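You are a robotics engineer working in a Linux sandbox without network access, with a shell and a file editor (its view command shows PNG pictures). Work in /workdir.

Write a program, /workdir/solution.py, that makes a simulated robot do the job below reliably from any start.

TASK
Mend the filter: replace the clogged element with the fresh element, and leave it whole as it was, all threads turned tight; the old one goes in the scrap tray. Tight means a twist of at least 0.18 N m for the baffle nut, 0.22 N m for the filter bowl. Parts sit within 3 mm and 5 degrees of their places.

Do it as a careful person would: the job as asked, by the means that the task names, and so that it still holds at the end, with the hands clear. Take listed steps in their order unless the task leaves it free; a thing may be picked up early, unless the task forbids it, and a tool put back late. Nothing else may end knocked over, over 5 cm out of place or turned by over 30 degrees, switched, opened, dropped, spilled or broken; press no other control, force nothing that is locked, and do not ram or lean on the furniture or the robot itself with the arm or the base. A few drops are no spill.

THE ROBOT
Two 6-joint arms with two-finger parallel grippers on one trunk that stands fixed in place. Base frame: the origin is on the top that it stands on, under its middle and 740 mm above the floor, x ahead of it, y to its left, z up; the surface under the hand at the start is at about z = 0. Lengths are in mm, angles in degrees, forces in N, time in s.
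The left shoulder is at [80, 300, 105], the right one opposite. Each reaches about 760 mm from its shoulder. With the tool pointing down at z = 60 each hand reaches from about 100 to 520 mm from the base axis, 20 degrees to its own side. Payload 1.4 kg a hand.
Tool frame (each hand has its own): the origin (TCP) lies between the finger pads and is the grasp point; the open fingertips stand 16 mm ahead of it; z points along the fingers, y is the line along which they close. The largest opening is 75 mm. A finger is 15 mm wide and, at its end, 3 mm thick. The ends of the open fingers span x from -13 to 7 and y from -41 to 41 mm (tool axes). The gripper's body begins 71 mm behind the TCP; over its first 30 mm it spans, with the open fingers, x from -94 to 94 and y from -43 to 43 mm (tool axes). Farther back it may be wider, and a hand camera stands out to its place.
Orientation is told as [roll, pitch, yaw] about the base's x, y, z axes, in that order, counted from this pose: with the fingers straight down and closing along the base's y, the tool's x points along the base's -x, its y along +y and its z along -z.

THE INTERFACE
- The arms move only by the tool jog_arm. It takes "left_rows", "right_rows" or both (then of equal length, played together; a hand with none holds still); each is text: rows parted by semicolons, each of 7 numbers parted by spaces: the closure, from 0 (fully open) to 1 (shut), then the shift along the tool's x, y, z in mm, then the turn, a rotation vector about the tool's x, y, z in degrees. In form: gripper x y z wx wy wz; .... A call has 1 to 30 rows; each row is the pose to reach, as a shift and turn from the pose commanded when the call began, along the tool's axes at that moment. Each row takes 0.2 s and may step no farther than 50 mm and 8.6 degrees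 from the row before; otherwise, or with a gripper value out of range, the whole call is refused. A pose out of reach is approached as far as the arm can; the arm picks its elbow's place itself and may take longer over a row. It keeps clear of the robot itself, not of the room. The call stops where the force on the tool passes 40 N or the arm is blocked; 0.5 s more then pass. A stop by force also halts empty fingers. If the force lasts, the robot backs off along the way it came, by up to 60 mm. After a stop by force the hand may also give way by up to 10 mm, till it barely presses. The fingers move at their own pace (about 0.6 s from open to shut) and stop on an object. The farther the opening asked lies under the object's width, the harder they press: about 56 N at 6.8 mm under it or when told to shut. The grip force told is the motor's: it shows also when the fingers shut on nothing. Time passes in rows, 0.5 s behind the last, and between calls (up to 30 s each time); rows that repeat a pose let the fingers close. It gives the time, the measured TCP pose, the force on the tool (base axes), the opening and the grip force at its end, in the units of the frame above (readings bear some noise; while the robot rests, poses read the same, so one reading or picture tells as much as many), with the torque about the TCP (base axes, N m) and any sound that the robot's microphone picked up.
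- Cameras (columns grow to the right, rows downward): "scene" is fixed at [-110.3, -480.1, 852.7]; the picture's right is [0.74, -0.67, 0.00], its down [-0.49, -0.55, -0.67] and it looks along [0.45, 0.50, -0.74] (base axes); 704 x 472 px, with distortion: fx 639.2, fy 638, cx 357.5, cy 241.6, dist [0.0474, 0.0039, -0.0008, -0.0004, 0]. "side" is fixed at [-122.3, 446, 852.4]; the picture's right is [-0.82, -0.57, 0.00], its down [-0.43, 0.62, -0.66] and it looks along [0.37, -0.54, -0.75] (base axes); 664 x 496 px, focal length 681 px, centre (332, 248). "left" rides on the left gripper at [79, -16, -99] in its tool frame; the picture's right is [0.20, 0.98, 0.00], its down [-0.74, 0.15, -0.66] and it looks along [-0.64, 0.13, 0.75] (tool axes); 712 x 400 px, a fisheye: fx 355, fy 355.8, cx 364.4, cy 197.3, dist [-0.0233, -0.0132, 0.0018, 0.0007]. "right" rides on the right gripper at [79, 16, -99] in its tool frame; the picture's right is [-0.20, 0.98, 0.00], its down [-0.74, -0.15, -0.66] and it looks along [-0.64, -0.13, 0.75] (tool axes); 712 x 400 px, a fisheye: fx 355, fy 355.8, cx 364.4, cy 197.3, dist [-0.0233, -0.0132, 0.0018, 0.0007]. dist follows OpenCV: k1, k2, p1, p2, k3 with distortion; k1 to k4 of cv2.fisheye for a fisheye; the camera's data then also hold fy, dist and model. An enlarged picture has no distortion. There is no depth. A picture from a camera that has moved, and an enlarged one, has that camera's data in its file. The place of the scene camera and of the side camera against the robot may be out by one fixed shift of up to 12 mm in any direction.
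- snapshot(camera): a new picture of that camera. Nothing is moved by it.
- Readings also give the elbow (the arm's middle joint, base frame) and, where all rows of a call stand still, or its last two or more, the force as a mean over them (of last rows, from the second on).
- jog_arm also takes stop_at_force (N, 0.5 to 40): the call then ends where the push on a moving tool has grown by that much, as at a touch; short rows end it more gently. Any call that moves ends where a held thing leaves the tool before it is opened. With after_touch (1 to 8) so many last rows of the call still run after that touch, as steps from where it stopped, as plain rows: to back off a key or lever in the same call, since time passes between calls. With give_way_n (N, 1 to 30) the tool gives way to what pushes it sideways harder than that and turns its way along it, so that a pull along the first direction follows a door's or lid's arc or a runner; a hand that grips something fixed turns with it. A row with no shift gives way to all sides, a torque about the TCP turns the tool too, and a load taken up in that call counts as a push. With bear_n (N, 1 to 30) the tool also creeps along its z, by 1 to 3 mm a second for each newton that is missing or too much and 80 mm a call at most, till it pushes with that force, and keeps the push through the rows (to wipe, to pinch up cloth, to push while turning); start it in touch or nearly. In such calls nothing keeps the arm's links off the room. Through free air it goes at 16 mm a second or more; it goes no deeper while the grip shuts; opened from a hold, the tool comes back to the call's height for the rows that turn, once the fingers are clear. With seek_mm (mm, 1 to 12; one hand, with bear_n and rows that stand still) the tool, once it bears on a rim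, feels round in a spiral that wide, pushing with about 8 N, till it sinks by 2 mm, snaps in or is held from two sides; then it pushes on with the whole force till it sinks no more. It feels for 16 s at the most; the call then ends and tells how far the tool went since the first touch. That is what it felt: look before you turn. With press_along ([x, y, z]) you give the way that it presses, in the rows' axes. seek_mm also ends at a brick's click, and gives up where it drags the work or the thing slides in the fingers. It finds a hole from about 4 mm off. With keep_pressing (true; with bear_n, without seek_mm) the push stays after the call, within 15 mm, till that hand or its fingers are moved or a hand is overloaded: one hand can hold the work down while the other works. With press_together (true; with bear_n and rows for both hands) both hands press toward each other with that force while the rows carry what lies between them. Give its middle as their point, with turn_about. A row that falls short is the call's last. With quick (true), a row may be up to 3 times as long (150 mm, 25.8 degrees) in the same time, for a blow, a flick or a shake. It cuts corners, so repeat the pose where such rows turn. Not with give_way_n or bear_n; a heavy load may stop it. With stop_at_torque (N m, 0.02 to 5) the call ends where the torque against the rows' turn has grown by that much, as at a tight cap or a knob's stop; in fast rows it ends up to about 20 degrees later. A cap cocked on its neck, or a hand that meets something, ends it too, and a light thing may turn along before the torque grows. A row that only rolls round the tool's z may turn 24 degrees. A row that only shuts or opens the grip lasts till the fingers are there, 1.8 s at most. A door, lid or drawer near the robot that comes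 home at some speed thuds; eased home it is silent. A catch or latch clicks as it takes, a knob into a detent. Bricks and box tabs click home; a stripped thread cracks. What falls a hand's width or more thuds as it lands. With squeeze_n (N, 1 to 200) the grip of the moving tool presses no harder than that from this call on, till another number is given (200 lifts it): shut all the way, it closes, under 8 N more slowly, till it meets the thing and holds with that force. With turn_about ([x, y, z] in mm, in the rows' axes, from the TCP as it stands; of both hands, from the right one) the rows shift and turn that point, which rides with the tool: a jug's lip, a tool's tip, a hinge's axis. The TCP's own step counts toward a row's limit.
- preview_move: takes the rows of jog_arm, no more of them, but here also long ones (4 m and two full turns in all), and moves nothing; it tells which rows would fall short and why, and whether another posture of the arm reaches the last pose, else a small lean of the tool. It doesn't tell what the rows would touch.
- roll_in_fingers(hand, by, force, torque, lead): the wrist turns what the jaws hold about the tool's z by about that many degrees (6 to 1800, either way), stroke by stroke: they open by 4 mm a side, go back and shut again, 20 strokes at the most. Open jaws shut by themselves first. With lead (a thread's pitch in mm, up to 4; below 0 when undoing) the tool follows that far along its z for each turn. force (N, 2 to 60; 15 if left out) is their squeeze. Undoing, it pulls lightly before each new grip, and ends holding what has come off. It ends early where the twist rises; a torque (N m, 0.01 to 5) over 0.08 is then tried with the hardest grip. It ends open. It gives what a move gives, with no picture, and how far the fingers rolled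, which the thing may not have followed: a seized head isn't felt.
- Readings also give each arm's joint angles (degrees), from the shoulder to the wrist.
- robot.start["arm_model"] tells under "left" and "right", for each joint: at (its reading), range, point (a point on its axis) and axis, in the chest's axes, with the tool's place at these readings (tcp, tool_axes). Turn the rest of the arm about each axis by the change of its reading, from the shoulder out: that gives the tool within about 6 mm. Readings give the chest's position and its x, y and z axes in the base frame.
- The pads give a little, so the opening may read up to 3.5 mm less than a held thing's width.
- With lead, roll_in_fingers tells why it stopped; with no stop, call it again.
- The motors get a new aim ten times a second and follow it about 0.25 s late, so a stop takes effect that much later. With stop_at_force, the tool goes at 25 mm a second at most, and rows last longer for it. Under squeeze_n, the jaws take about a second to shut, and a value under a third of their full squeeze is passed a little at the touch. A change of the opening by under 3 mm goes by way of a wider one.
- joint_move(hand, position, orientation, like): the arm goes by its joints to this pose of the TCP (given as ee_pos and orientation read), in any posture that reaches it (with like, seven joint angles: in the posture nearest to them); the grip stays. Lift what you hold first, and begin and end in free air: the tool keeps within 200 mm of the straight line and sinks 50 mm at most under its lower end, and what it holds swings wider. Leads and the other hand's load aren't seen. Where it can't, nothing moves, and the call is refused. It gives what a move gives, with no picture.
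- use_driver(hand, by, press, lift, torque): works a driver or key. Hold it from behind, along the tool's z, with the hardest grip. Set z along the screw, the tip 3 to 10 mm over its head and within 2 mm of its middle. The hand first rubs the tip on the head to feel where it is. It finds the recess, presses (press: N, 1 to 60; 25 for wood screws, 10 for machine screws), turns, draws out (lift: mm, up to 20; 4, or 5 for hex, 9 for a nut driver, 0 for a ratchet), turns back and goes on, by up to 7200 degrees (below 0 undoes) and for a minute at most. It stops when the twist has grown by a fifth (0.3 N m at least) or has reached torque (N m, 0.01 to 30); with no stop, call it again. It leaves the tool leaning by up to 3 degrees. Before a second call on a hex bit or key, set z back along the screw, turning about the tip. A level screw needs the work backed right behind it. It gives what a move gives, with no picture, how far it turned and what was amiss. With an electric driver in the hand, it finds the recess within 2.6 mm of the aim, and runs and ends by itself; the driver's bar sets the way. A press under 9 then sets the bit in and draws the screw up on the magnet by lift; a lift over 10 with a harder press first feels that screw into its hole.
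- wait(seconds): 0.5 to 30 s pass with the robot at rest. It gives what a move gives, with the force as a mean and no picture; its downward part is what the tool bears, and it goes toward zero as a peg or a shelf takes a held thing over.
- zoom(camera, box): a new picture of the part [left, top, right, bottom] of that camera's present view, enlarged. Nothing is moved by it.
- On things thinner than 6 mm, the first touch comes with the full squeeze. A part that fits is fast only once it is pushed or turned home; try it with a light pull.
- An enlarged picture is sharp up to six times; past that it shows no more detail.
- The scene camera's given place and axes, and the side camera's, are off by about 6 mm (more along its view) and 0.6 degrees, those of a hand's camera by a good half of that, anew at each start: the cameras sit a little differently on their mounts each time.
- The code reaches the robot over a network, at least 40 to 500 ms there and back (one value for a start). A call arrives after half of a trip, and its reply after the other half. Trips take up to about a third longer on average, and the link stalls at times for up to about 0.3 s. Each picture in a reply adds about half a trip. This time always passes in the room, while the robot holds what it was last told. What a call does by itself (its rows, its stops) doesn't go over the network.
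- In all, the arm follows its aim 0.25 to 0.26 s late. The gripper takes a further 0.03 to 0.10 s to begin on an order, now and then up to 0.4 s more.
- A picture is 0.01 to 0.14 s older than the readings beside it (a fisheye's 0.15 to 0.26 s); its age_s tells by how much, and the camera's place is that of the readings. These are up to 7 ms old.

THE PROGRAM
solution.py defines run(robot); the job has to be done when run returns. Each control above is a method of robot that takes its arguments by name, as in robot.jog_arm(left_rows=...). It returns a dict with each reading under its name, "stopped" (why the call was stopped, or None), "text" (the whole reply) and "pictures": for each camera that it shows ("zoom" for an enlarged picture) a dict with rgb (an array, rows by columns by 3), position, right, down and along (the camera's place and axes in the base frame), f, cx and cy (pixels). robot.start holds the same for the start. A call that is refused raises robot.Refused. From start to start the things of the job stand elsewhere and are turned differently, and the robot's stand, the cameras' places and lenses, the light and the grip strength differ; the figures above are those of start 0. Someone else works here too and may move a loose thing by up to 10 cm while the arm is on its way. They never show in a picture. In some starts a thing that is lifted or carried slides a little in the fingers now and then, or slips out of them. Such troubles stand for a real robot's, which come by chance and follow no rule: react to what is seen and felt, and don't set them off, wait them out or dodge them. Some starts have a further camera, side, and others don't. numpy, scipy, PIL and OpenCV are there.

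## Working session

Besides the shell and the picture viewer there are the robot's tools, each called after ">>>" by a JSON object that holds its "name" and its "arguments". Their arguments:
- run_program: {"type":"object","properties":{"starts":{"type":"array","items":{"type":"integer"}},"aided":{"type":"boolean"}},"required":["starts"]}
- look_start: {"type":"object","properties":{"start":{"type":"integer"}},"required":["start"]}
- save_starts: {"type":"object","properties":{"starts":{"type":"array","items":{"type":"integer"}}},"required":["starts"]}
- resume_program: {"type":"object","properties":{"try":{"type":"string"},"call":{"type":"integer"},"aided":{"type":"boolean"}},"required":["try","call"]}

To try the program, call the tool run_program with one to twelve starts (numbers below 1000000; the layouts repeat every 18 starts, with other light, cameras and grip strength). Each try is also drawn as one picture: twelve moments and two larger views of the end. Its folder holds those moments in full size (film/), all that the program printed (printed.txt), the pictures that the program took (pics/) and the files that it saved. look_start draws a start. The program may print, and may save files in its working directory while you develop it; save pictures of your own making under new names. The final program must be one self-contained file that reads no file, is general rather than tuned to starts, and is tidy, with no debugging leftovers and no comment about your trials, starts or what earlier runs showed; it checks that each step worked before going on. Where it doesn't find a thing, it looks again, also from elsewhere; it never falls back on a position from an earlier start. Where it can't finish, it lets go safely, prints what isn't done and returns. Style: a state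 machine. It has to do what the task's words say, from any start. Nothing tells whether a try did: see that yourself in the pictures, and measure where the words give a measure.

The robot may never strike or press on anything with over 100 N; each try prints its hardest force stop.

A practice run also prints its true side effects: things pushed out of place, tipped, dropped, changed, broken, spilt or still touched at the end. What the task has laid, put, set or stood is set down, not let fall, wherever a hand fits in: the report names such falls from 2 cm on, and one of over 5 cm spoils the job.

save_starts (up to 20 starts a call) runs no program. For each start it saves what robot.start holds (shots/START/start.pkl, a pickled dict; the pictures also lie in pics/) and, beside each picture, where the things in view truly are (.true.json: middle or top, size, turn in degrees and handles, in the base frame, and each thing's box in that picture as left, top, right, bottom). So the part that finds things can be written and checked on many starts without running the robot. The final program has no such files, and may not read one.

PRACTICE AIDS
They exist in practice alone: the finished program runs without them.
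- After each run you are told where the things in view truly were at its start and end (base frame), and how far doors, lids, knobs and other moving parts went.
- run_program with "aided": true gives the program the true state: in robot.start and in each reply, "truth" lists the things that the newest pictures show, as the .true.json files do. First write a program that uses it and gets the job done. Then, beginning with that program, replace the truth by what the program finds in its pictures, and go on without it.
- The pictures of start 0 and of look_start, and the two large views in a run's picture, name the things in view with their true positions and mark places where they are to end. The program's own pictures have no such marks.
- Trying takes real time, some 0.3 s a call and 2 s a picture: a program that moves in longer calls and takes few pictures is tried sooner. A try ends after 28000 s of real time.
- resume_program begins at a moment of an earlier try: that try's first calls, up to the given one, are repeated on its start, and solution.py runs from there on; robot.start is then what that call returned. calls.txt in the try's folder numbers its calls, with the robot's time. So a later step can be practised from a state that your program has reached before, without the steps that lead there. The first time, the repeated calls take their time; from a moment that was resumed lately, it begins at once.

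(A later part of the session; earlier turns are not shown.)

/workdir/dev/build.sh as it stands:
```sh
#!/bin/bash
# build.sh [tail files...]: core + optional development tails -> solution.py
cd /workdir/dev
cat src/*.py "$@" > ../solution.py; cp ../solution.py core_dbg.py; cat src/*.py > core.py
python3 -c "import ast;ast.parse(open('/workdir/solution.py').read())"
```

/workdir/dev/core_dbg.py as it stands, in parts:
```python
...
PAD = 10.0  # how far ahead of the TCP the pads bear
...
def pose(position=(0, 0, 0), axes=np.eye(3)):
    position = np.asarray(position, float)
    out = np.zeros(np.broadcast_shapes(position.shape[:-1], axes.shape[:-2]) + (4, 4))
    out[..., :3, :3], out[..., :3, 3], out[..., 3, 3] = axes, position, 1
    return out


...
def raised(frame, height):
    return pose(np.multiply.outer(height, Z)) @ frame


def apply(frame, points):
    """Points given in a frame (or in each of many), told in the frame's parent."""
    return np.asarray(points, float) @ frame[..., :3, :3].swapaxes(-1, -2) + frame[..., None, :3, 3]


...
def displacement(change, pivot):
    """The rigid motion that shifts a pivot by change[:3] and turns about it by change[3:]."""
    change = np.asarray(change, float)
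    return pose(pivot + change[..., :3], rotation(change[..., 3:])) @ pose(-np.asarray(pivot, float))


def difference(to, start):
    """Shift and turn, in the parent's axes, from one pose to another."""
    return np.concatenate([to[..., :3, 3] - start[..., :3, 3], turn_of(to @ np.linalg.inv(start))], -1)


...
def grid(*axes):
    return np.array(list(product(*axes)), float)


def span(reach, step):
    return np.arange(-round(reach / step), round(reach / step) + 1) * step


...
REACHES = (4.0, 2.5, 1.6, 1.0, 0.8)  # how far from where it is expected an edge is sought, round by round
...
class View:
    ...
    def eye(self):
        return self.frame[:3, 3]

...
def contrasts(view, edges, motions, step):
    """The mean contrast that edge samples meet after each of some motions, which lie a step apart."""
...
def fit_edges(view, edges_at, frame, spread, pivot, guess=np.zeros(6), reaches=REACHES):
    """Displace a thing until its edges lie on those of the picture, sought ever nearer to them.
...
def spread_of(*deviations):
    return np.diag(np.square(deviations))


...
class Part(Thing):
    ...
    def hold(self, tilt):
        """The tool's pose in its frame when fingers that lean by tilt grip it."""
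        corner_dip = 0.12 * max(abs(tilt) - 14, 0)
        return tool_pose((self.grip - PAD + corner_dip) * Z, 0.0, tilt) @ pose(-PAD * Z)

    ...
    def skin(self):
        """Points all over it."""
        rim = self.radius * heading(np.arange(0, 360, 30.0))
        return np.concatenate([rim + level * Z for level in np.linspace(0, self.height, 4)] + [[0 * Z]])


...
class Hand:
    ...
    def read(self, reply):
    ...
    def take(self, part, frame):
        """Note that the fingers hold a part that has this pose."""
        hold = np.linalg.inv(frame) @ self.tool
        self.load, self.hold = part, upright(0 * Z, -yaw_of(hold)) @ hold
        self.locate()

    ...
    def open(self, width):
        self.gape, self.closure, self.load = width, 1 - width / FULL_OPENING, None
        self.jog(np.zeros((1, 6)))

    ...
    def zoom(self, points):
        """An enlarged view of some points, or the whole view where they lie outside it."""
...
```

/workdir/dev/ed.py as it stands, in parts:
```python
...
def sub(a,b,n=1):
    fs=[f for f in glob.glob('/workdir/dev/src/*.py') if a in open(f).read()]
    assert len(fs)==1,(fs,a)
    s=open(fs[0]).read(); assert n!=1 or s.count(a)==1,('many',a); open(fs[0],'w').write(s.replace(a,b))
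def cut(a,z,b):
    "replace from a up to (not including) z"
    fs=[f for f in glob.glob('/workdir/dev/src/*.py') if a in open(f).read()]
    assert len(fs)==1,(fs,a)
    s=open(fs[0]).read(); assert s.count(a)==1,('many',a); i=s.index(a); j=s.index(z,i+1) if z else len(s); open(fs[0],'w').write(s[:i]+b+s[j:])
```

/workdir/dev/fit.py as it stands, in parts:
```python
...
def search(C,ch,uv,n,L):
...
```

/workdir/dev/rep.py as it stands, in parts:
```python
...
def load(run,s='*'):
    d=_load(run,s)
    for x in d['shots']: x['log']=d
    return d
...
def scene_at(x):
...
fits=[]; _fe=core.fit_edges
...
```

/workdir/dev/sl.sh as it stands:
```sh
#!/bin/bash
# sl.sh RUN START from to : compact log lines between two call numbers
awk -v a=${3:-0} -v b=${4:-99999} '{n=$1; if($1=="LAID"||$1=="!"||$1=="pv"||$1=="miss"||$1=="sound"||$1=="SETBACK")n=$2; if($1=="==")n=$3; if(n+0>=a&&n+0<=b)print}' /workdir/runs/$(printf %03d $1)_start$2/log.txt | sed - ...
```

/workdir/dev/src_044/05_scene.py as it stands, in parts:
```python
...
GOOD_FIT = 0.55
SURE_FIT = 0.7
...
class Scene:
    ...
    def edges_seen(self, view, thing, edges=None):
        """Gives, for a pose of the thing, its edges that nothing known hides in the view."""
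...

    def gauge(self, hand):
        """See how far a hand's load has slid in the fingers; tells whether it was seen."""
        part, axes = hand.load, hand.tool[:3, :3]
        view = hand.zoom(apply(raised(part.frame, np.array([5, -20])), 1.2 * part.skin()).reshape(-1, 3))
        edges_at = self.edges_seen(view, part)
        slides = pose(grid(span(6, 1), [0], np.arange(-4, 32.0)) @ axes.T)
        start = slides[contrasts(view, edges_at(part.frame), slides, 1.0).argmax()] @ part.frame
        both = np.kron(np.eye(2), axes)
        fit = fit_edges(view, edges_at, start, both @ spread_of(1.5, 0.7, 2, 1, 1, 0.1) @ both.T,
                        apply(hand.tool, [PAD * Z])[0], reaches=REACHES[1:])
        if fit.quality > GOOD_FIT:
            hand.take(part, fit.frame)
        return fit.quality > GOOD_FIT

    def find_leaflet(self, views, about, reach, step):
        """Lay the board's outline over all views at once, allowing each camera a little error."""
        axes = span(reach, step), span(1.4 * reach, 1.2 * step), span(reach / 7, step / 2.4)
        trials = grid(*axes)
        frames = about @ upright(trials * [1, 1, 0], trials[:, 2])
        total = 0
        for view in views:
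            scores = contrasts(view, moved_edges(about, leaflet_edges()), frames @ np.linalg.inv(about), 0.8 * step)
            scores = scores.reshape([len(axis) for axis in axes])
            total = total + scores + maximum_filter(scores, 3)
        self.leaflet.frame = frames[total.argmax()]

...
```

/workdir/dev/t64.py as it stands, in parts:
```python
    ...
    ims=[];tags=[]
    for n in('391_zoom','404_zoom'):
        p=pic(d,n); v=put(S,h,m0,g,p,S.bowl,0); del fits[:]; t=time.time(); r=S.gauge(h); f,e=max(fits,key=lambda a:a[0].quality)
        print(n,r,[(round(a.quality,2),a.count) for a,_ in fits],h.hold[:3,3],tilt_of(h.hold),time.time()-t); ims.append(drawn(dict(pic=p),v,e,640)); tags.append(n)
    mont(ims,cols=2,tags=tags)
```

```bash
cd /workdir/runs; cat 03[6-9]*/log.txt 04[0-5]*/log.txt | grep " gauge " | python3 -c "
import sys,re,collections,numpy as np
Q=collections.defaultdict(list)
for l in sys.stdin:
    w=l.split(); m=re.search(r'q(\d\.\d+) n(\d+)',l)
    if m: Q[w[3]].append((float(m[1]),int(m[2])))
for k,v in Q.items():
    v=np.array(v); print(k,len(v),'q pct',np.percentile(v[:,0],[0,1,3,10,50]).round(2),'n',np.percentile(v[:,1],[0,3,50]),'fails',(v[:,0]<=.55).sum())
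"; grep -H " gauge .* False" 03[6-9]*/log.txt 04[0-5]*/log.txt | sed -E 's/ +/ /g; s/\[ /[/g; s/.log.txt//' | cut -c1-230
```

```text
bowl 319 q pct [0.4  0.57 0.7  0.85 0.92] n [ 52.    95.08 131.  ] fails 2
nut 233 q pct [0.75 0.79 0.83 0.87 0.96] n [38. 43. 49.] fails 0
clogged 178 q pct [0.48 0.49 0.51 0.62 0.78] n [42. 47. 76.] fails 14
fresh 157 q pct [0.57 0.65 0.69 0.75 0.81] n [56.   65.68 78.  ] fails 0
036_start43:212 433s gauge clogged False R[17.6 213.2 99.8] y59 l14 w28.4 F[-1 -1 -1] Mz0.01 hold [-1.9 -0.1 31.9] 13 -0 q0.53 n47 me [18.4 215. 87.9] t0 true [6. 216. 83.] t1
036_start58:217 391s gauge clogged False R[16.4 221.3 99.8] y65 l7 w28.8 F[-1 -1 0] Mz-0.01 hold [0.1 -0.2 30.4] 6 0 q0.52 n47 me [16.2 221.3 89.5] t1 true [10. 222. 86.] t0
036_start69:427 812s gauge bowl False R[45.8 -208.5 70.7] y76 l42 w54.9 F[0 1 -2] Mz0.01 hold [6.2 -0.1 34.7] -43 0 q0.40 n52 me [42.2 -221.7 64.3] t91 true [33. -218. 65.] t91
038_start202:271 429s gauge clogged False R[17. 217.3 97.2] y65 l7 w29.1 F[-1 -1 0] Mz0.00 hold [2.2 -0.6 28.3] 5 1 q0.53 n48 me [15.6 215.9 88.9] t2 true [9. 218. 84.] t1
039_start211:210 346s gauge clogged False R[22.2 215.6 97.5] y58 l14 w28.6 F[3 4 2] Mz0.01 hold [-1.5 -0. 30.9] 14 0 q0.48 n44 me [23.1 216.9 86.6] t0 true [12. 217. 79.] t0
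039_start217:212 393s gauge clogged False R[10.4 223.8 94.6] y61 l14 w28.6 F[0 -1 0] Mz0.00 hold [1.2 0.2 27.6] 13 -0 q0.54 n53 me [10. 222.6 86.9] t0 true [14. 226. 83.] t1
040_start223:362 704s gauge bowl False L[-124.3 48.3 73. ] y-130 l42 w54.3 F[0 0 -1] Mz0.00 hold [5.9 -0.1 36.1] -43 0 q0.53 n68 me [-116.2 57.7 66.9] t91 true [-119. 59. 63.] t91
040_start229:216 417s gauge clogged False R[23.6 226. 99.5] y59 l14 w28.8 F[0 -2 0] Mz-0.02 hold [-1.5 0. 30.3] 14 -0 q0.54 n49 me [24.4 227.3 89.3] t0 true [12. 228. 86.] t1
041_start238:213 401s gauge clogged False R[16.5 218.1 96.5] y65 l7 w28.8 F[-1 -1 1] Mz0.01 hold [1.2 -0.3 31.2] 5 0 q0.48 n47 me [15.9 217.4 85.3] t2 true [15. 218. 81.] t0
041_start241:213 411s gauge clogged False R[19.6 215.3 100.3] y59 l14 w28.8 F[1 0 0] Mz-0.02 hold [-1.6 -0.1 30.3] 14 -0 q0.55 n48 me [20.3 216.8 90. ] t1 true [8. 217. 85.] t1
043_start247:213 362s gauge clogged False R[20.6 216.2 100. ] y58 l14 w28.8 F[-1 -1 0] Mz-0.04 hold [-1.4 0. 31.3] 14 -0 q0.53 n52 me [21.4 217.4 88.8] t0 true [12. 217. 86.] t1
043_start250:210 353s gauge clogged False R[16.7 212. 100.4] y58 l10 w28.8 F[-2 -2 0] Mz-0.02 hold [-0.5 0.1 31.3] 6 -1 q0.53 n52 me [17.4 212.9 89.2] t4 true [11. 213. 86.] t3
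043_start253:208 385s gauge clogged False R[10.6 225.5 100.3] y61 l14 w28.6 F[0 0 0] Mz0.00 hold [-1.9 -0. 30.1] 13 -0 q0.51 n44 me [11.5 227.2 90.1] t0 true [12. 228. 85.] t1
043_start256:211 349s gauge clogged False R[16.4 216.9 99.2] y65 l7 w28.9 F[0 -2 -1] Mz-0.01 hold [1.1 -0.7 29.1] 5 0 q0.49 n42 me [15.5 216.5 90.1] t2 true [10. 217. 86.] t1
044_start259:216 367s gauge clogged False R[18.1 214.6 95.4] y59 l14 w28.9 F[-1 0 -1] Mz0.01 hold [-1.1 -0.1 29.4] 13 -1 q0.51 n46 me [18.6 215.5 86. ] t0 true [6. 216. 82.] t1
044_start265:209 355s gauge clogged False R[18.2 217.3 102.9] y59 l15 w28.8 F[1 0 1] Mz-0.03 hold [-1.9 -0. 32.1] 14 -0 q0.51 n49 me [19.2 219. 90.8] t1 true [7. 219. 87.] t1
```

```bash
cd /workdir/runs; grep -H " gauge " 02[8-9]*/log.txt 03*/log.txt 04[0-5]*/log.txt | python3 -c "
import sys,re,collections,numpy as np
nom=dict(bowl=39,nut=23.5,clogged=32,fresh=32)
for l in sys.stdin:
    w=l.split(); m=re.search(r'hold \[([^\]]*)\]',l)
    if m and w[3] in nom:
        h=np.array(m[1].split(),float)
        if h[2]>nom[w[3]]+4: print(re.sub(' +',' ',l.strip()).replace('/log.txt','')[:200])
"; cat /workdir/runs/046_start310/printed.txt /workdir/runs/046_start309/printed.txt
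```

```text
030_start56:114 214s gauge bowl True R[ 65.9 -178.9 74.2] y29 l1 w54.3 F[0 1 0] Mz0.00 hold [ 0.4 -0.1 43.1] -0 0 q0.97 n117 me [ 65.4 -179.1 79.5] t1 true [ 64. -178. 81.] t2
030_start68:112 215s gauge bowl True R[-162. -40.8 75.6] y72 l0 w54.1 F[0 0 0] Mz-0.02 hold [-1.2 -0.2 45.8] -1 0 q1.00 n120 me [-161.8 -39.6 78.3] t1 true [-162. -43. 77.] t1
030_start70:194 369s gauge nut True R[ 2.6 -188.8 62.2] y0 l1 w23.0 F[0 0 1] Mz0.01 hold [ 0.3 -0.2 30.7] -2 0 q0.92 n48 me [ 3.3 -188.6 40.6] t3 true [ 12. -186. 42.] t3
033_start35:215 431s gauge clogged True L[ 0.7 3.1 141.3] y-59 l14 w29.3 F[-1 1 -2] Mz0.01 hold [-9.1 0.5 37.6] 14 1 q0.62 n52 me [ 4.8 -5.3 123.8] t1 true [ -1. -1. 131.] t1
033_start55:104 213s gauge bowl True R[ 0.4 -1.4 153.9] y128 l1 w54.5 F[ 1 0 -1] Mz0.04 hold [-0.4 0. 46.3] -0 0 q0.93 n112 me [ 0.1 -1.1 156.1] t2 true [ -2. 1. 154.] t1
033_start55:106 215s gauge bowl True R[ -1.4 -1.9 164.3] y128 l4 w54.5 F[ 0 0 -1] Mz0.04 hold [-0.5 -0. 46.4] -0 0 q0.94 n113 me [ -1.8 -1.7 166.4] t5 true [ -4. 0. 164.] t4
033_start55:111 225s gauge bowl True R[ 5. -180.3 81. ] y-0 l0 w54.5 F[0 0 0] Mz-0.01 hold [-1. 0. 46.9] -0 0 q1.00 n120 me [ 6. -180.3 82.6] t0 true [ 9. -178. 83.] t1
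033_start68:415 817s gauge bowl True R[-160.3 -43.1 77.7] y71 l0 w54.5 F[ 0 -1 -2] Mz0.01 hold [ 1. -0.1 71.4] -1 -1 q0.99 n120 me [-160.8 -43.6 54.7] t1 true [-158. -45. 52.] t1
033_start68:420 822s gauge bowl True R[ -6.6 -2.9 187.2] y136 l4 w54.5 F[ 1 -2 -2] Mz0.00 hold [ 1.2 -0.2 73.9] -2 0 q0.95 n114 me [ -5.1 -2.3 161.9] t4 true [ -7. -1. 162.] t4
034_start29:226 423s gauge fresh True R[ -34.5 -176.9 69.1] y-3 l0 w28.7 F[ 0 0 -1] Mz0.03 hold [ 1.2 0.3 38. ] -1 0 q0.94 n93 me [ -35.3 -177.4 51.1] t2 true [ -35. -176. 52.] t1
034_start29:231 428s gauge fresh True R[ 3. 2.1 145.6] y62 l1 w28.7 F[-2 -2 0] Mz-0.03 hold [ 1.7 0.1 37.2] -1 1 q0.79 n78 me [ 2.5 0.7 128.3] t1 true [ 2. 1. 129.] t0
034_start35:212 424s gauge clogged True L[ -0.4 2.7 141.1] y-60 l15 w29.5 F[-1 2 -2] Mz0.00 hold [-10.3 0.5 39.2] 14 1 q0.64 n54 me [ 4.5 -6.5 122. ] t1 true [ -1. -1. 130.] t1
034_start53:105 180s gauge bowl True R[ -0.1 -2.4 157.8] y136 l2 w54.0 F[ 0 -1 -2] Mz-0.01 hold [-0.9 0.1 44. ] 0 0 q0.94 n136 me [ -0.7 -1.9 162.3] t3 true [ -3. -2. 161.] t2
034_start53:111 189s gauge bowl True R[ 80.4 -177.4 77.5] y12 l0 w54.0 F[-1 0 0] Mz0.06 hold [-1.1 0.1 44.1] 0 0 q1.00 n145 me [ 81.5 -177.2 81.9] t0 true [ 77. -177. 83.] t1
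034_start53:294 569s gauge fresh True L[-130.4 -196.8 80. ] y-132 l42 w29.3 F[-1 3 -1] Mz-0.01 hold [-4.3 -0. 38.4] 38 0 q0.79 n48 me [-133.4 -200.2 61.6] t1 true [-143. -195. 59.] t0
034_start53:299 574s gauge fresh True L[ -7.5 2.2 142.9] y-60 l41 w29.3 F[-1 0 0] Mz-0.01 hold [-4. 0.1 38.4] 38 0 q0.60 n36 me [ -5.6 -1. 124.5] t1 true [ -4. -2. 124.] t1
034_start71:110 191s gauge bowl True R[ 81.5 -177.6 77.1] y12 l1 w54.0 F[-1 0 -1] Mz0.01 hold [-1.3 0.1 43.3] -1 -0 q0.99 n143 me [ 82.8 -177.4 82.3] t0 true [ 79. -178. 84.] t0
036_start50:455 972s gauge bowl True R[-157.6 -40.3 77.4] y71 l0 w55.2 F[ 1 1 -1] Mz0.01 hold [ 0.9 -0.1 53.5] -1 -0 q0.98 n141 me [-158. -41.1 72.4] t1 true [-157. -41. 70.] t0
036_start50:460 979s gauge bowl True R[ -2.6 2.3 170.9] y136 l1 w54.4 F[ 0 -1 -2] Mz0.03 hold [ 2. -0.1 53.8] -0 -0 q0.92 n132 me [ -1.3 0.9 165.7] t1 true [ -3. 3. 166.] t1
036_start52:369 729s gauge bowl True R[ -1.5 -0.6 154.9] y128 l1 w54.2 F[-2 -3 -4] Mz-0.03 hold [-0.7 0. 43.2] -1 0 q0.82 n119 me [ -1.9 -0.1 160.2] t1 true [ -3. 2. 160.] t1
036_start58:194 359s gauge nut True R[ 25.5 -251.8 59.4] y-16 l0 w22.7 F[-1 -1 0] Mz-0.05 hold [-2. -0.1 29.6] -0 0 q0.92 n46 me [ 27.4 -252.2 38.8] t0 true [ 38. -248. 40.] t1
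036_start69:207 400s gauge clogged True L[ -4.3 223.4 97. ] y-41 l13 w29.2 F[ 2 -2 2] Mz0.01 hold [-8.5 -0.6 36.3] 13 -0 q0.82 n82 me [ 2.4 218.4 80.6] t0 true [ 9. 219. 81.] t1
039_start211:105 164s gauge bowl True R[ 0.9 -0.5 154.5] y127 l1 w54.3 F[ 0 0 -2] Mz0.04 hold [ 0.9 0.3 76.2] 0 1 q0.84 n121 me [ 1.4 -1. 126.8] t0 true [ -1. 0. 124.] t0
039_start211:107 165s gauge bowl True R[-10.6 -7.7 196.2] y128 l8 w54.3 F[1 1 0] Mz0.04 hold [ 0.2 -0. 78. ] 0 1 q0.94 n135 me [ -7.2 -4.5 167. ] t9 true [-10. -5. 166.] t9
039_start211:112 173s gauge bowl True R[ -5.4 -188.2 113.3] y-0 l1 w54.1 F[ 0 0 -1] Mz0.01 hold [ 1.9 0. 84. ] -1 0 q0.96 n138 me [ -6.5 -187.8 77.8] t1 true [ 5. -185. 79.] t2
039_start211:358 597s gauge bowl True R[ -2.2 1.3 153.3] y128 l1 w54.3 F[-1 -1 0] Mz0.04 hold [ 1. -0.1 43.3] -0 0 q0.88 n127 me [ -1.6 0.5 158.6] t1 true [ -2. 2. 158.] t1
039_start215:218 373s gauge clogged True L[ -0.9 220.5 99.8] y-33 l15 w29.4 F[0 0 0] Mz0.01 hold [-6.1 -0.4 36.1] 14 -1 q0.83 n83 me [ 4.7 217.5 83.9] t1 true [ 7. 216. 84.] t1
039_start221:184 373s gauge nut True L[ 53.5 377.3 60.7] y12 l0 w23.4 F[0 0 0] Mz-0.03 hold [-2. -0.2 31.5] -0 0 q0.98 n51 me [ 55.4 378.1 38.2] t0 true [ 38. 376. 40.] t1
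040_start223:191 373s gauge nut True R[ -1.4 -190. 55.8] y0 l0 w23.4 F[0 0 0] Mz0.03 hold [-0.8 -0.1 27.6] -1 -0 q0.98 n50 me [ -0.5 -189.8 37.1] t1 true [ 11. -187. 39.] t3
040_start224:380 711s gauge bowl True L[ -4.7 -0.9 156.8] y21 l13 w54.0 F[-1 1 -2] Mz0.01 hold [-2.7 -0.1 43.4] 13 -0 q0.95 n138 me [ -2.4 0.3 161.9] t2 true [ -3. 0. 162.] t2
040_start233:107 162s gauge bowl True R[ 81.3 -177.6 72. ] y12 l1 w54.5 F[0 0 0] Mz0.03 hold [-1.1 0. 46.8] -1 0 q0.99 n142 me [ 82.4 -177.4 73.8] t1 true [ 77. -178. 76.] t2
041_start238:363 687s gauge bowl True R[ -1.8 3.1 151.9] y135 l0 w54.0 F[-1 0 -2] Mz-0.01 hold [ 0.1 -0.1 44.8] 0 0 q0.89 n128 me [ -1.9 3. 155.6] t1 true [ -2. 4. 156.] t1
041_start242:216 380s gauge clogged True L[-10.5 218.2 98.6] y-29 l8 w29.4 F[ 1 -1 0] Mz-0.02 hold [-2.7 -0.2 37.3] 7 -1 q0.84 n83 me [ -7.8 217.2 81.4] t1 true [ 9. 217. 86.] t1
041_start245:101 158s gauge bowl True R[ 1.7 -1.9 156.8] y150 l0 w54.3 F[ 0 0 -1] Mz-0.01 hold [-0.6 -0.1 46.7] -1 0 q0.88 n127 me [ 1.1 -1.8 158.6] t1 true [ -1. -1. 157.] t1
041_start245:103 159s gauge bowl True R[ 2.1 -2.3 164.6] y150 l0 w54.3 F[-1 -1 0] Mz0.00 hold [-0.5 -0.2 46.6] -1 0 q0.91 n131 me [ 1.6 -2.2 166.5] t1 true [ -1. -1. 165.] t1
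041_start245:107 165s gauge bowl True R[ 121.1 -157.2 83.6] y80 l0 w54.3 F[0 1 0] Mz-0.02 hold [-0.8 -0.2 47. ] -1 0 q0.92 n132 me [ 121.1 -156.5 85.1] t0 true [ 121. -153. 86.] t1
043_start253:185 352s gauge nut True R[ 2.2 -194.7 57.9] y-4 l0 w23.7 F[-1 1 0] Mz0.00 hold [-2. -0.1 28.3] -0 0 q0.98 n48 me [ 4.3 -194.8 38.6] t0 true [ 8. -192. 40.] t1
043_start253:348 652s gauge bowl True R[-148. 26.6 75.9] y61 l13 w53.9 F[ 0 0 -1] Mz0.02 hold [-3.9 0. 65.4] 14 1 q0.99 n144 me [-146.1 29.7 59. ] t1 true [-144. 26. 56.] t2
043_start253:353 658s gauge bowl True R[ -1.7 -3.4 182.4] y96 l15 w53.9 F[-1 1 -1] Mz-0.02 hold [-3.6 -0.1 65.2] 14 1 q0.93 n135 me [ -1.9 0.5 165.8] t2 true [ -3. 2. 166.] t2
044_start257:107 173s gauge bowl True L[-145.7 107.6 77.8] y-68 l1 w54.9 F[-1 0 -1] Mz0.03 hold [-0.8 -0.1 70.8] 1 0 q0.99 n144 me [-145.5 106.9 55.5] t0 true [-149. 100. 54.] t0
044_start257:336 548s gauge nut True R[ 2.8 -4.6 133.5] y138 l7 w23.2 F[ 0 -1 -1] Mz0.02 hold [-2.1 0. 27.8] 7 -0 q0.87 n45 me [ 1.4 -3.1 114.8] t1 true [ 2. -3. 115.] t3
044_start258:102 168s gauge bowl True L[ -3.1 0.7 152. ] y24 l14 w54.9 F[ 0 1 -1] Mz0.02 hold [-3.2 0.1 56.7] 13 0 q0.91 n133 me [ -0.1 1.7 143.7] t2 true [ 0. 4. 143.] t1
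044_start258:104 170s gauge bowl True L[ -5.1 2.3 171.6] y24 l15 w54.9 F[-1 2 -3] Mz0.01 hold [-3.1 0.1 56.7] 13 0 q0.88 n128 me [ -1.9 3. 163.4] t4 true [ -2. 6. 163.] t3
044_start258:108 175s gauge bowl True L[-143.9 105.1 93.4] y-51 l14 w54.9 F[ 0 -1 0] Mz0.03 hold [-3.2 0. 56.9] 13 0 q0.95 n138 me [-141.9 102.6 85. ] t0 true [-139. 107. 86.] t0
045_start251:220 613s gauge nut True R[-140.7 -4.1 60.5] y73 l0 w23.4 F[ 0 0 -1] Mz-0.02 hold [-0.4 0.1 28.1] -1 -0 q0.94 n49 me [-140.4 -3.6 41.5] t0 true [-142. -8. 40.] t3
Setback in 'screw the filter bowl on tight': the filter bowl does not go down on the filter
The filter is mended.
Setback in 'screw the baffle nut on tight': the grip on the baffle nut is 30 mm wide
Setback in 'screw the baffle nut on tight': the grip on the baffle nut is 30 mm wide
The filter is mended.
```

```bash
cd /workdir/dev; cat ed.py
python3 - <<'E'
from ed import *
cut('''    def gauge(self, hand):''','''    def find_leaflet(''','''    def gauge(self, hand):
        """See how far a hand's load has slid or swung in the fingers; tells whether it was seen."""
        part, axes, pad = hand.load, hand.tool[:3, :3], apply(hand.tool, [PAD * Z])[0]
        reach, both = 12 + 0.4 * part.height, np.kron(np.eye(2), axes)
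        view = hand.zoom(apply(raised(part.frame, np.array([5, -reach])), 1.2 * part.skin()).reshape(-1, 3))
        edges_at, ahead = self.edges_seen(view, part), np.cross(axes[:, 1], Z)

        def fitted(motion, slides, step, spread):
            frame, slides = motion @ part.frame, pose(slides @ [ahead, axes[:, 1], -Z] @ motion[:3, :3].T)
            seen = edges_at(frame)
            start = slides[contrasts(view, seen, slides, step).argmax()] @ frame if len(seen) else frame
            return fit_edges(view, edges_at, start, both @ spread @ both.T, pad, reaches=REACHES[1:])

        fit = fitted(np.eye(4), grid(span(6, 1), [0], np.arange(-4, reach)), 1.0, spread_of(1.5, 0.7, 2, 1, 1, 0.1))
        if fit.quality < SURE_FIT:
            slides, spread = grid(span(8, 2), span(6, 2), span(12, 2)), spread_of(2, 1, 4, 4, 4, 0.1)
            swung = max((fitted(displacement(np.r_[0, 0, 0, swing * axes[:, 1]], pad) @ pose(-slide * Z), slides, 2.0,
                                spread) for swing, slide in grid(span(48, 12), np.arange(0, reach, 20))),
                        key=lambda fit: fit.quality * fit.count ** 0.3)
            fit = swung if swung.quality > max(fit.quality + 0.2, SURE_FIT) else fit
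        if fit.quality > GOOD_FIT:
            hand.take(part, fit.frame)
        return fit.quality > GOOD_FIT

''')
E
sed -n '/def gauge/,/def find_leaflet/p' src/05_scene.py | tail -8; ./build.sh; python3 t64.py
```

```text
import glob
def sub(a,b,n=1):
    fs=[f for f in glob.glob('/workdir/dev/src/*.py') if a in open(f).read()]
    assert len(fs)==1,(fs,a)
    s=open(fs[0]).read(); assert n!=1 or s.count(a)==1,('many',a); open(fs[0],'w').write(s.replace(a,b))
def cut(a,z,b):
    "replace from a up to (not including) z"
    fs=[f for f in glob.glob('/workdir/dev/src/*.py') if a in open(f).read()]
    assert len(fs)==1,(fs,a)
    s=open(fs[0]).read(); assert s.count(a)==1,('many',a); i=s.index(a); j=s.index(z,i+1) if z else len(s); open(fs[0],'w').write(s[:i]+b+s[j:])
                                spread) for swing, slide in grid(span(48, 12), np.arange(0, reach, 20))),
                        key=lambda fit: fit.quality * fit.count ** 0.3)
            fit = swung if swung.quality > max(fit.quality + 0.2, SURE_FIT) else fit
        if fit.quality > GOOD_FIT:
            hand.take(part, fit.frame)
        return fit.quality > GOOD_FIT

    def find_leaflet(self, views, about, reach, step):
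[  86.    20.8 -104.5] [0.9 0.9 0.9]
391_zoom True [(np.float64(0.95), 136)] [ 0.3  0.1 38.8] -0.628455175433295 0.05595684051513672
404_zoom False [(np.float64(0.25), 36), (np.float64(0.28), 35), (np.float64(0.2), 16), (np.float64(0.21), 29), (np.float64(0.26), 21), (np.float64(0.3), 23), (np.float64(0.4), 31), (np.float64(0.34), 46), (np.float64(0.42), 57), (np.float64(0.46), 63), (np.float64(0.29), 40), (np.float64(0.67), 92), (np.float64(0.67), 92), (np.float64(0.21), 31), (np.float64(0.25), 36), (np.float64(0.11), 16), (np.float64(0.21), 30), (np.float64(0.14), 18), (np.float64(0.17), 22), (np.float64(0.2), 28), (np.float64(0.14), 20), (np.float64(0.12), 15), (np.float64(0.12), 17), (np.float64(0.22), 26), (np.float64(0.19), 23), (np.float64(0.11), 16), (np.float64(0.16), 22), (np.float64(0.16), 17)] [ 0.  0. 39.] 0.0 1.61912202835083
```

View /workdir/pics/a.png

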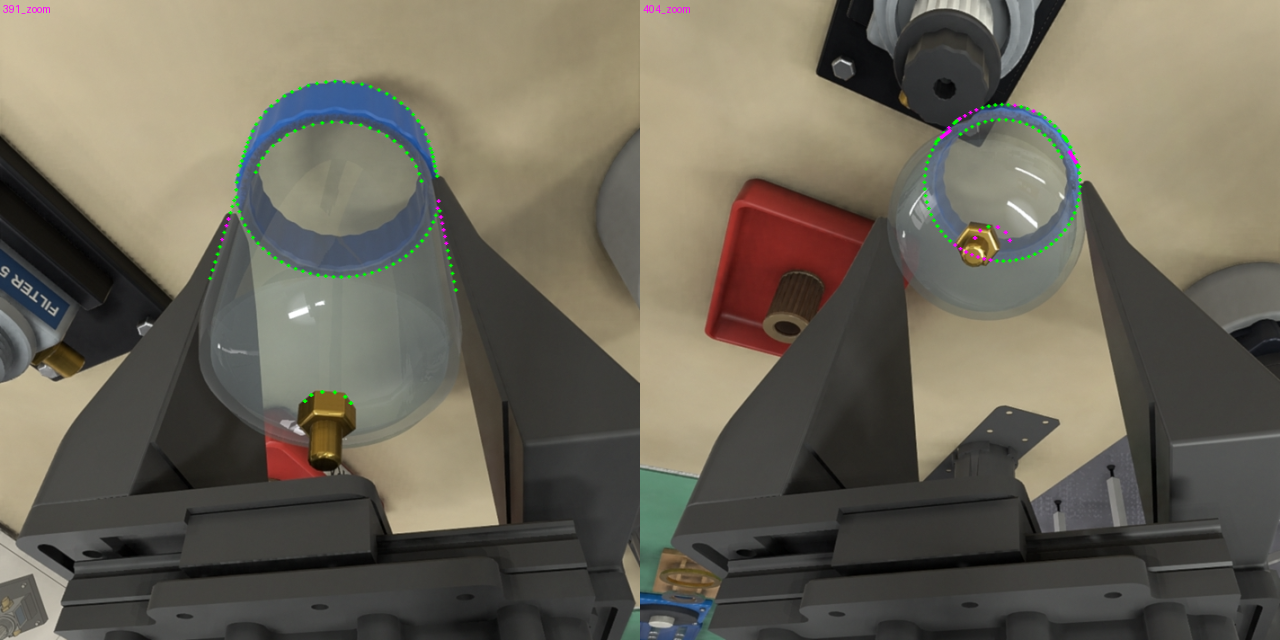

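```bash
cd /workdir/dev; python3 - <<'E'
from ed import *
cut('''    def gauge(self, hand):''','''    def find_leaflet(''','''    def gauge(self, hand):
        """See how far a hand's load has slid or swung in the fingers; tells whether it was seen."""
        part, axes, pad = hand.load, hand.tool[:3, :3], apply(hand.tool, [PAD * Z])[0]
        reach, both = 12 + 0.4 * part.height, np.kron(np.eye(2), axes)
        view = hand.zoom(apply(raised(part.frame, np.array([5, -reach])), 1.2 * part.skin()).reshape(-1, 3))
        edges_at, ways = self.edges_seen(view, part), np.array([np.cross(axes[:, 1], Z), axes[:, 1], Z])

        def frames(trials):
            """Its poses after it has slid down and ahead, and then swung ahead and aside."""
            turns = np.c_[np.zeros((len(trials), 3)), trials[:, [3, 2]] @ ways[:2]]
            return displacement(turns, pad) @ pose(trials[:, :2] @ [-Z, ways[0]]) @ part.frame

        def best_fit(about, trials, step, spread):
            middle, starts = frames(np.array([about]))[0], frames(about + trials)
            seen = edges_at(middle)
            scores = contrasts(view, seen, starts @ np.linalg.inv(middle), step) if len(seen) else [0]
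            return fit_edges(view, edges_at, starts[np.argmax(scores)], both @ spread @ both.T, pad, reaches=REACHES[1:])

        fit = best_fit(np.zeros(4), grid(np.arange(-4, reach), span(6, 1), [0], [0]), 1.0,
                       spread_of(1.5, 0.7, 2, 1, 1, 0.1))
        if fit.quality < SURE_FIT:
            trials, spread = grid(span(10, 2), span(4, 4), span(6, 3), span(12, 3)), spread_of(2, 1, 4, 5, 5, 0.1)
            swung = max((best_fit(about, trials, 2.0, spread)
                         for about in grid(np.arange(0, reach, 20), [0], span(45, 15), [0])), key=lambda fit: fit.count)
            fit = swung if swung.quality > max(fit.quality + 0.2, SURE_FIT) else fit
        if fit.quality > GOOD_FIT:
            hand.take(part, fit.frame)
        return fit.quality > GOOD_FIT

''')
E
./build.sh; sed -i "s/for n in('391_zoom','404_zoom'):/for n in('391_zoom','404_zoom','..\/..\/047_start304\/pics\/396_right'):/; s/\[(round(a.quality,2),a.count) for a,_ in fits\]/sorted([(round(float(a.quality),2),a.count) for a,_ in fits])[-4:],slant(S.bowl.frame),S.bowl.middle/; s/cols=2/cols=3/" t64.py; python3 t64.py
```

```text
[  86.    20.8 -104.5] [0.9 0.9 0.9]
391_zoom True [(0.95, 136)] 3.3618929699804276 [108.4 -83.4  86.8] [ 0.3  0.1 38.8] -0.628455175433295 0.07129836082458496
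404_zoom False [(0.3, 41), (0.32, 43), (0.62, 84), (0.62, 85)] 4.835805307165682 [255.4 -92.1 168.2] [ 0.  0. 39.] 0.0 2.0734751224517822
../../047_start304/pics/396_right True [(0.37, 53), (0.72, 104), (0.77, 111), (0.78, 112)] 10.534710688736286 [ 239.9 -109.3  124.7] [ 2.8  0.4 81.9] -7.164427558252914 2.012402296066284
```

View /workdir/pics/a.png

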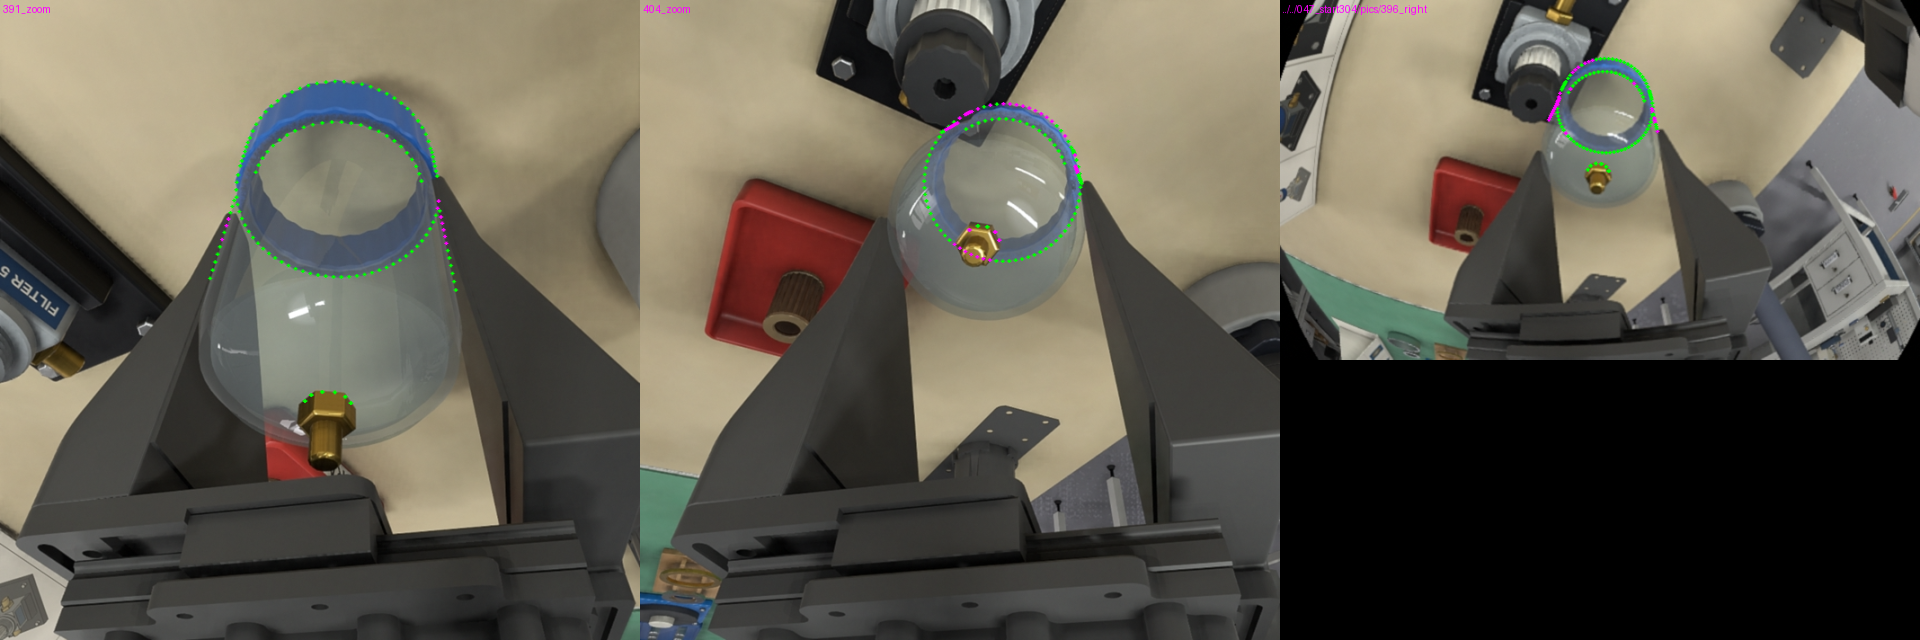

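```bash
cd /workdir/dev; python3 - <<'E'
from ed import *
sub("fit = swung if swung.quality > max(fit.quality + 0.2, SURE_FIT) else fit","fit = swung if swung.quality > fit.quality + 0.2 else fit")
E
./build.sh; cat > t65.py <<'E'
"gauge on recorded pictures, with the assumed hold as recorded or spoiled: t65.py runs spoil"
from rep import *
import collections
spoil=int(sys.argv[2]); rng=np.random.default_rng(1); out=collections.defaultdict(list)
for run in eval(sys.argv[1]):
  for f in sorted(glob.glob('/workdir/runs/%03d_start*/log.pkl'%run)):
    s=f.split('start')[1].split('/')[0]; d=pickle.load(open(f,'rb')); xs=[x for x in d['shots'] if 'gauge' in x['stack']]
    for x in d['shots']:
        x['log']=d
        if any(x is y for y in xs) or x['pic'].get('model')=='fisheye': x['pic']['rgb']=cv2.imdecode(x['pic']['png'],1)
    for x in xs:
        if spoil and rng.random()>0.3: continue
        S,h,v=scene_at(x); p=h.load; del fits[:]; hold0=h.hold.copy(); ok=S.gauge(h); q=[a.quality for a,_ in fits]; good=p.frame.copy()
        if not spoil:
            if len(q)>1:
                dd=difference(h.hold,hold0); out[p.name].append(ok)
                if abs(dd[3:]).max()>4 or abs(dd[:3]).max()>5: print(run,s,x['n'],p.name,ok,'q %.2f wide %.2f'%(q[0],max(q[1:])),dd.round(),flush=True)
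        elif ok and q[0]>0.6:
            pad=apply(h.tool,[PAD*Z])[0]; sw=rng.uniform(-40,40); sl=rng.uniform(0,0.45*p.height); ro=rng.normal()*4*(p is S.bowl); ax=h.tool[:3,1]
            h.take(p,pose(sl*Z)@displacement(np.r_[0,0,0,sw*ax+ro*np.cross(ax,Z)],pad)@good); ok=S.gauge(h)
            e=np.linalg.norm(apply(p.frame,[0*Z,p.height*Z])-apply(good,[0*Z,p.height*Z]),axis=1).max(); out[p.name].append('lost' if not ok else 'right' if e<4 else 'near' if e<9 else 'wrong')
print({k:dict(collections.Counter(v)) for k,v in out.items()})
E
export OMP_NUM_THREADS=1; nproc; (python3 t65.py [43] 0 > o1.txt 2>&1 &  python3 t65.py [44] 0 > o2.txt 2>&1 & python3 t65.py [43] 1 > o3.txt 2>&1 & python3 t65.py [44] 1 > o4.txt 2>&1; wait); tail -n 20 o1.txt o2.txt o3.txt o4.txt
```

```text
1
==> o1.txt <==
43 247 213 clogged element True q 0.52 wide 0.74 [-2.  0.  2.  1.  5.  0.]
43 250 210 clogged element True q 0.53 wide 0.75 [-1.  0.  1.  1.  5. -0.]
43 253 208 clogged element True q 0.53 wide 0.74 [-2.  1.  3.  1.  5.  0.]
{'clogged element': {np.True_: 6}}

==> o2.txt <==
44 265 209 clogged element True q 0.54 wide 0.78 [-1.  0.  1.  1.  5.  0.]
{'clogged element': {np.True_: 5, np.False_: 1}, 'fresh element': {np.True_: 2}}

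==> o3.txt <==
{'baffle nut': {'right': 10}, 'fresh element': {'right': 5, 'near': 1}, 'filter bowl': {'right': 16}, 'clogged element': {'wrong': 2, 'right': 2, 'near': 1}}

==> o4.txt <==
{'baffle nut': {'right': 10}, 'fresh element': {'right': 7}, 'filter bowl': {'right': 13}, 'clogged element': {'right': 5, 'wrong': 1}}
```

```bash
cd /workdir/dev; n=$(grep SETBACK ../runs/041_start237/log.txt | head -1 | awk '{print $2}'); ./sl.sh 41 237 $((n-12)) $((n+22)) 200; grep -n "nut" ../runs/041_start237/log.txt | grep -E "look_at" | sed -E 's/ +/ /g' | cut -c1-200
```

```text
272 489s lower fresh 0.8 R[-1.5 -1.3 82.9] y53 l16 w28.7 F[0 1 5] Mz0.01
274 492s lift R[-1.7 -2.4 128.7] y53 l15 w55.2 F[0 0 0] Mz-0.02
275 492s correct True R[-2.1 -2.6 128.3] y53 l15 w55.2 F[0 0 0] Mz-0.02 d [-0.4 -0.2 -0.5 -0. 0. 0.1] q0.85 n67
== FIT_NUT 275 cpu 18
279 501s approach right tilt 7 aside -10 merit 10 rank 0
280 501s look_at nut True R[59.6 -241.7 71. ] y-1 l7 w51.0 F[0 2 0] Mz0.00 q0.97 n57 me [60.8 -242. 7. ] t0 true [64. -236. 9.] t0
284 508s grip nut ! R[58.6 -242. 18.3] y-1 l7 w30.3 F[-1 0 -1] Mz-0.01
SETBACK 284 the grip on the baffle nut is 30 mm wide
286 511s lift R[60.6 -241.7 60.2] y-1 l6 w74.9 F[1 0 0] Mz0.01
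== FIT_NUT 286 cpu 19
290 516s approach right tilt 14 aside 0 merit 9 rank 0
291 516s look_at nut True R[59. -244.6 66.7] y9 l14 w50.0 F[2 1 1] Mz0.01 q0.97 n58 me [61.5 -241.9 7.9] t0 true [64. -237. 9.] t0
295 522s grip nut R[58.4 -240.9 21.2] y9 l14 w24.6 F[-3 0 0] Mz0.02 hold [-2.9 -0.1 22.3] 14 0
296 524s lift nut R[57.6 -241.7 57. ] y9 l14 w24.6 F[0 0 0] Mz0.00
297 524s gauge nut True R[57.6 -241.7 57. ] y9 l14 w24.6 F[0 0 0] Mz0.00 hold [-2.7 -0.1 21.6] 14 0 q0.93 n52 me [60.2 -241.1 44.5] t0 true [63. -236. 44.] t1
301 532s approach right tilt 14 aside 88 merit 13 rank 0
302 532s correct nut True R[0.7 -2.8 129.5] y141 l14 w24.6 F[-2 0 -1] Mz0.02 d [-1.1 -0.7 -0.2 -0.1 0.3 -0.2] q0.80 n56
303 532s gauge nut True R[0.7 -2.8 129.5] y141 l14 w24.6 F[-2 0 -1] Mz0.02 hold [-3.4 -0.1 22.4] 14 0 q0.87 n48 me [-1.8 -0.5 116.2] t1 true [-2. 0. 116.] t1
92:220 402s look_at nut True R[ 59.9 -240.4 73.7] y-1 l7 w50.1 F[-4 -2 -3] Mz0.03 q0.95 n56 me [ 60. -241.7 7.5] t0 true [ 64. -236. 9.] t0
124:280 501s look_at nut True R[ 59.6 -241.7 71. ] y-1 l7 w51.0 F[0 2 0] Mz0.00 q0.97 n57 me [ 60.8 -242. 7. ] t0 true [ 64. -236. 9.] t0
131:291 516s look_at nut True R[ 59. -244.6 66.7] y9 l14 w50.0 F[2 1 1] Mz0.01 q0.97 n58 me [ 61.5 -241.9 7.9] t0 true [ 64. -237. 9.] t0
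```

```bash
cd /workdir/runs; python3 - <<'E'
import glob,re,numpy as np
# hold height of the nut right after a pick-up from the table, and the height at which look_at put it
rows=[]
for f in sorted(glob.glob('03[6-9]*/log.txt')+glob.glob('04[0-5]*/log.txt')):
    L=open(f).read().split('\n'); on=False; z=None
    for l in L:
        if l.startswith('== '): on='FIT_NUT' in l
        w=l.split()
        if on and len(w)>4 and w[3]=='nut':
            if w[2]=='look_at': m=re.search(r'me \[([^\]]*)\] t(\d+)',l); z=m and (float(m[1].split()[2]),int(m[2]))
            if w[2]=='grip' and z: m=re.search(r'hold \[([^\]]*)\] (-?\d+)',l); g=m and float(m[1].split()[2])
            if w[2]=='gauge' and z and z[1]<10 and g:
                m=re.search(r'hold \[([^\]]*)\] (-?\d+)',l); rows.append((z[0]-9,g,float(m[1].split()[2]),int(m[2]),int(f.split('start')[1].split('/')[0])%18)); z=None
r=np.array(rows); print(len(r)); print('z seen',np.percentile(r[:,0],[0,5,50,95,100]).round(1)); print('hold at grip',np.percentile(r[:,1],[0,5,50,95,100]).round(1)); print('hold gauged',np.percentile(r[:,2],[0,5,25,50,75,95,100]).round(1))
print(r[np.argsort(r[:,2])][:10]); print(r[np.argsort(r[:,2])][-6:]); print(np.corrcoef(r[:,0],r[:,2]-r[:,1])[0,1])
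E
```

```text
76
z seen [-4.8 -4.  -1.8  1.9  3.2]
hold at grip [20.6 21.2 22.2 23.6 24.3]
hold gauged [19.8 20.3 20.9 21.4 22.1 23.1 28.1]
[[-2.  21.  19.8  0.   1. ]
 [-3.8 20.9 20.1 -1.  12. ]
 [-4.1 21.3 20.3  0.   2. ]
 [ 0.7 20.6 20.3  0.   0. ]
 [-2.  21.5 20.3 -1.  11. ]
 [ 0.4 21.2 20.3  0.   0. ]
 [ 0.6 21.2 20.4 -1.  15. ]
 [-3.  21.8 20.4 -1.  12. ]
 [-2.3 21.7 20.5  7.   3. ]
 [-2.1 21.7 20.6 -1.   4. ]]
[[  2.2  22.8  23.1   0.   17. ]
 [ -0.4  21.9  23.1 -33.   14. ]
 [ -2.1  23.9  23.2   0.    7. ]
 [ -2.5  24.3  23.3   0.   11. ]
 [ -0.3  23.6  23.7   7.    5. ]
 [  1.5  22.7  28.1  -1.   17. ]]
0.35202601058259186
```

```bash
cd /workdir/runs; python3 - <<'E'
import glob,re,numpy as np,collections
G=collections.defaultdict(list);W=collections.defaultdict(list)
for f in sorted(glob.glob('03[6-9]*/log.txt')+glob.glob('04[0-5]*/log.txt')):
    st=None; first=False
    for l in open(f):
        w=l.split()
        if l.startswith('== '): st=w[1]; first=True
        if len(w)>4 and w[2]=='gauge' and first:
            m=re.search(r'hold \[([^\]]*)\] (-?\d+)',l)
            if m and abs(int(m[2]))<16: G[st,w[3]].append(float(m[1].split()[2]))
            first=False
        if len(w)>4 and w[2]=='grip' and w[3]=='nut': W[st].append(float(re.search(r' w(\d+\.\d)',l)[1]))
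for k,v in G.items(): print(k,len(v),np.percentile(v,[0,5,25,50,75,95]).round(1))
for k,v in W.items(): print(k,len(v),np.percentile(v,[0,1,50,99,99.9,100]).round(1))
E
grep -h SETBACK 03[6-9]*/log.txt 04[0-5]*/log.txt | cut -d' ' -f3- | sed -E 's/[0-9]+/N/g' | cut -c1-80 | sort | uniq -c | sort -rn
```

```text
('REMOVE_BOWL', 'bowl') 74 [36.6 37.  37.8 38.3 39.  40.1]
('REMOVE_NUT', 'nut') 72 [21.1 22.3 23.2 23.8 24.5 27.4]
('SCRAP_CLOGGED', 'clogged') 74 [27.6 28.5 30.2 31.2 32.4 34.4]
('FIT_FRESH', 'fresh') 64 [27.9 29.  30.2 30.9 31.5 33. ]
('FIT_BOWL', 'bowl') 72 [35.9 36.4 37.2 37.7 38.2 39.2]
('CHECK_TRAY', 'clogged') 9 [26.7 27.5 29.3 30.4 31.  34. ]
('FIT_NUT', 'nut') 70 [19.8 20.3 20.8 21.4 22.  23.1]
('CHECK_TRAY', 'bowl') 3 [37.6 37.6 37.7 37.7 38.  38.2]
REMOVE_NUT 967 [23.3 23.5 24.5 25.3 31.9 32. ]
FIT_NUT 1047 [23.  23.2 24.3 25.3 32.8 32.9]
REMOVE_BOWL 3 [24.6 24.6 24.6 24.7 24.7 24.7]
CHECK_TRAY 3 [24.8 24.8 24.9 24.9 24.9 24.9]
      8 the left hand finds no way back
      8 laid on its side for practice
      7 the grip on the baffle nut is N mm wide
      6 no hand can carry the filter bowl to its place
      3 the grip on the filter bowl is N mm wide
      3 the baffle nut has slipped out of the fingers
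      2 the filter bowl has slipped out of the fingers
      1 the right hand has stopped N mm short
      1 the clogged element is not in the scrap tray
      1 the baffle nut is not to be seen
```

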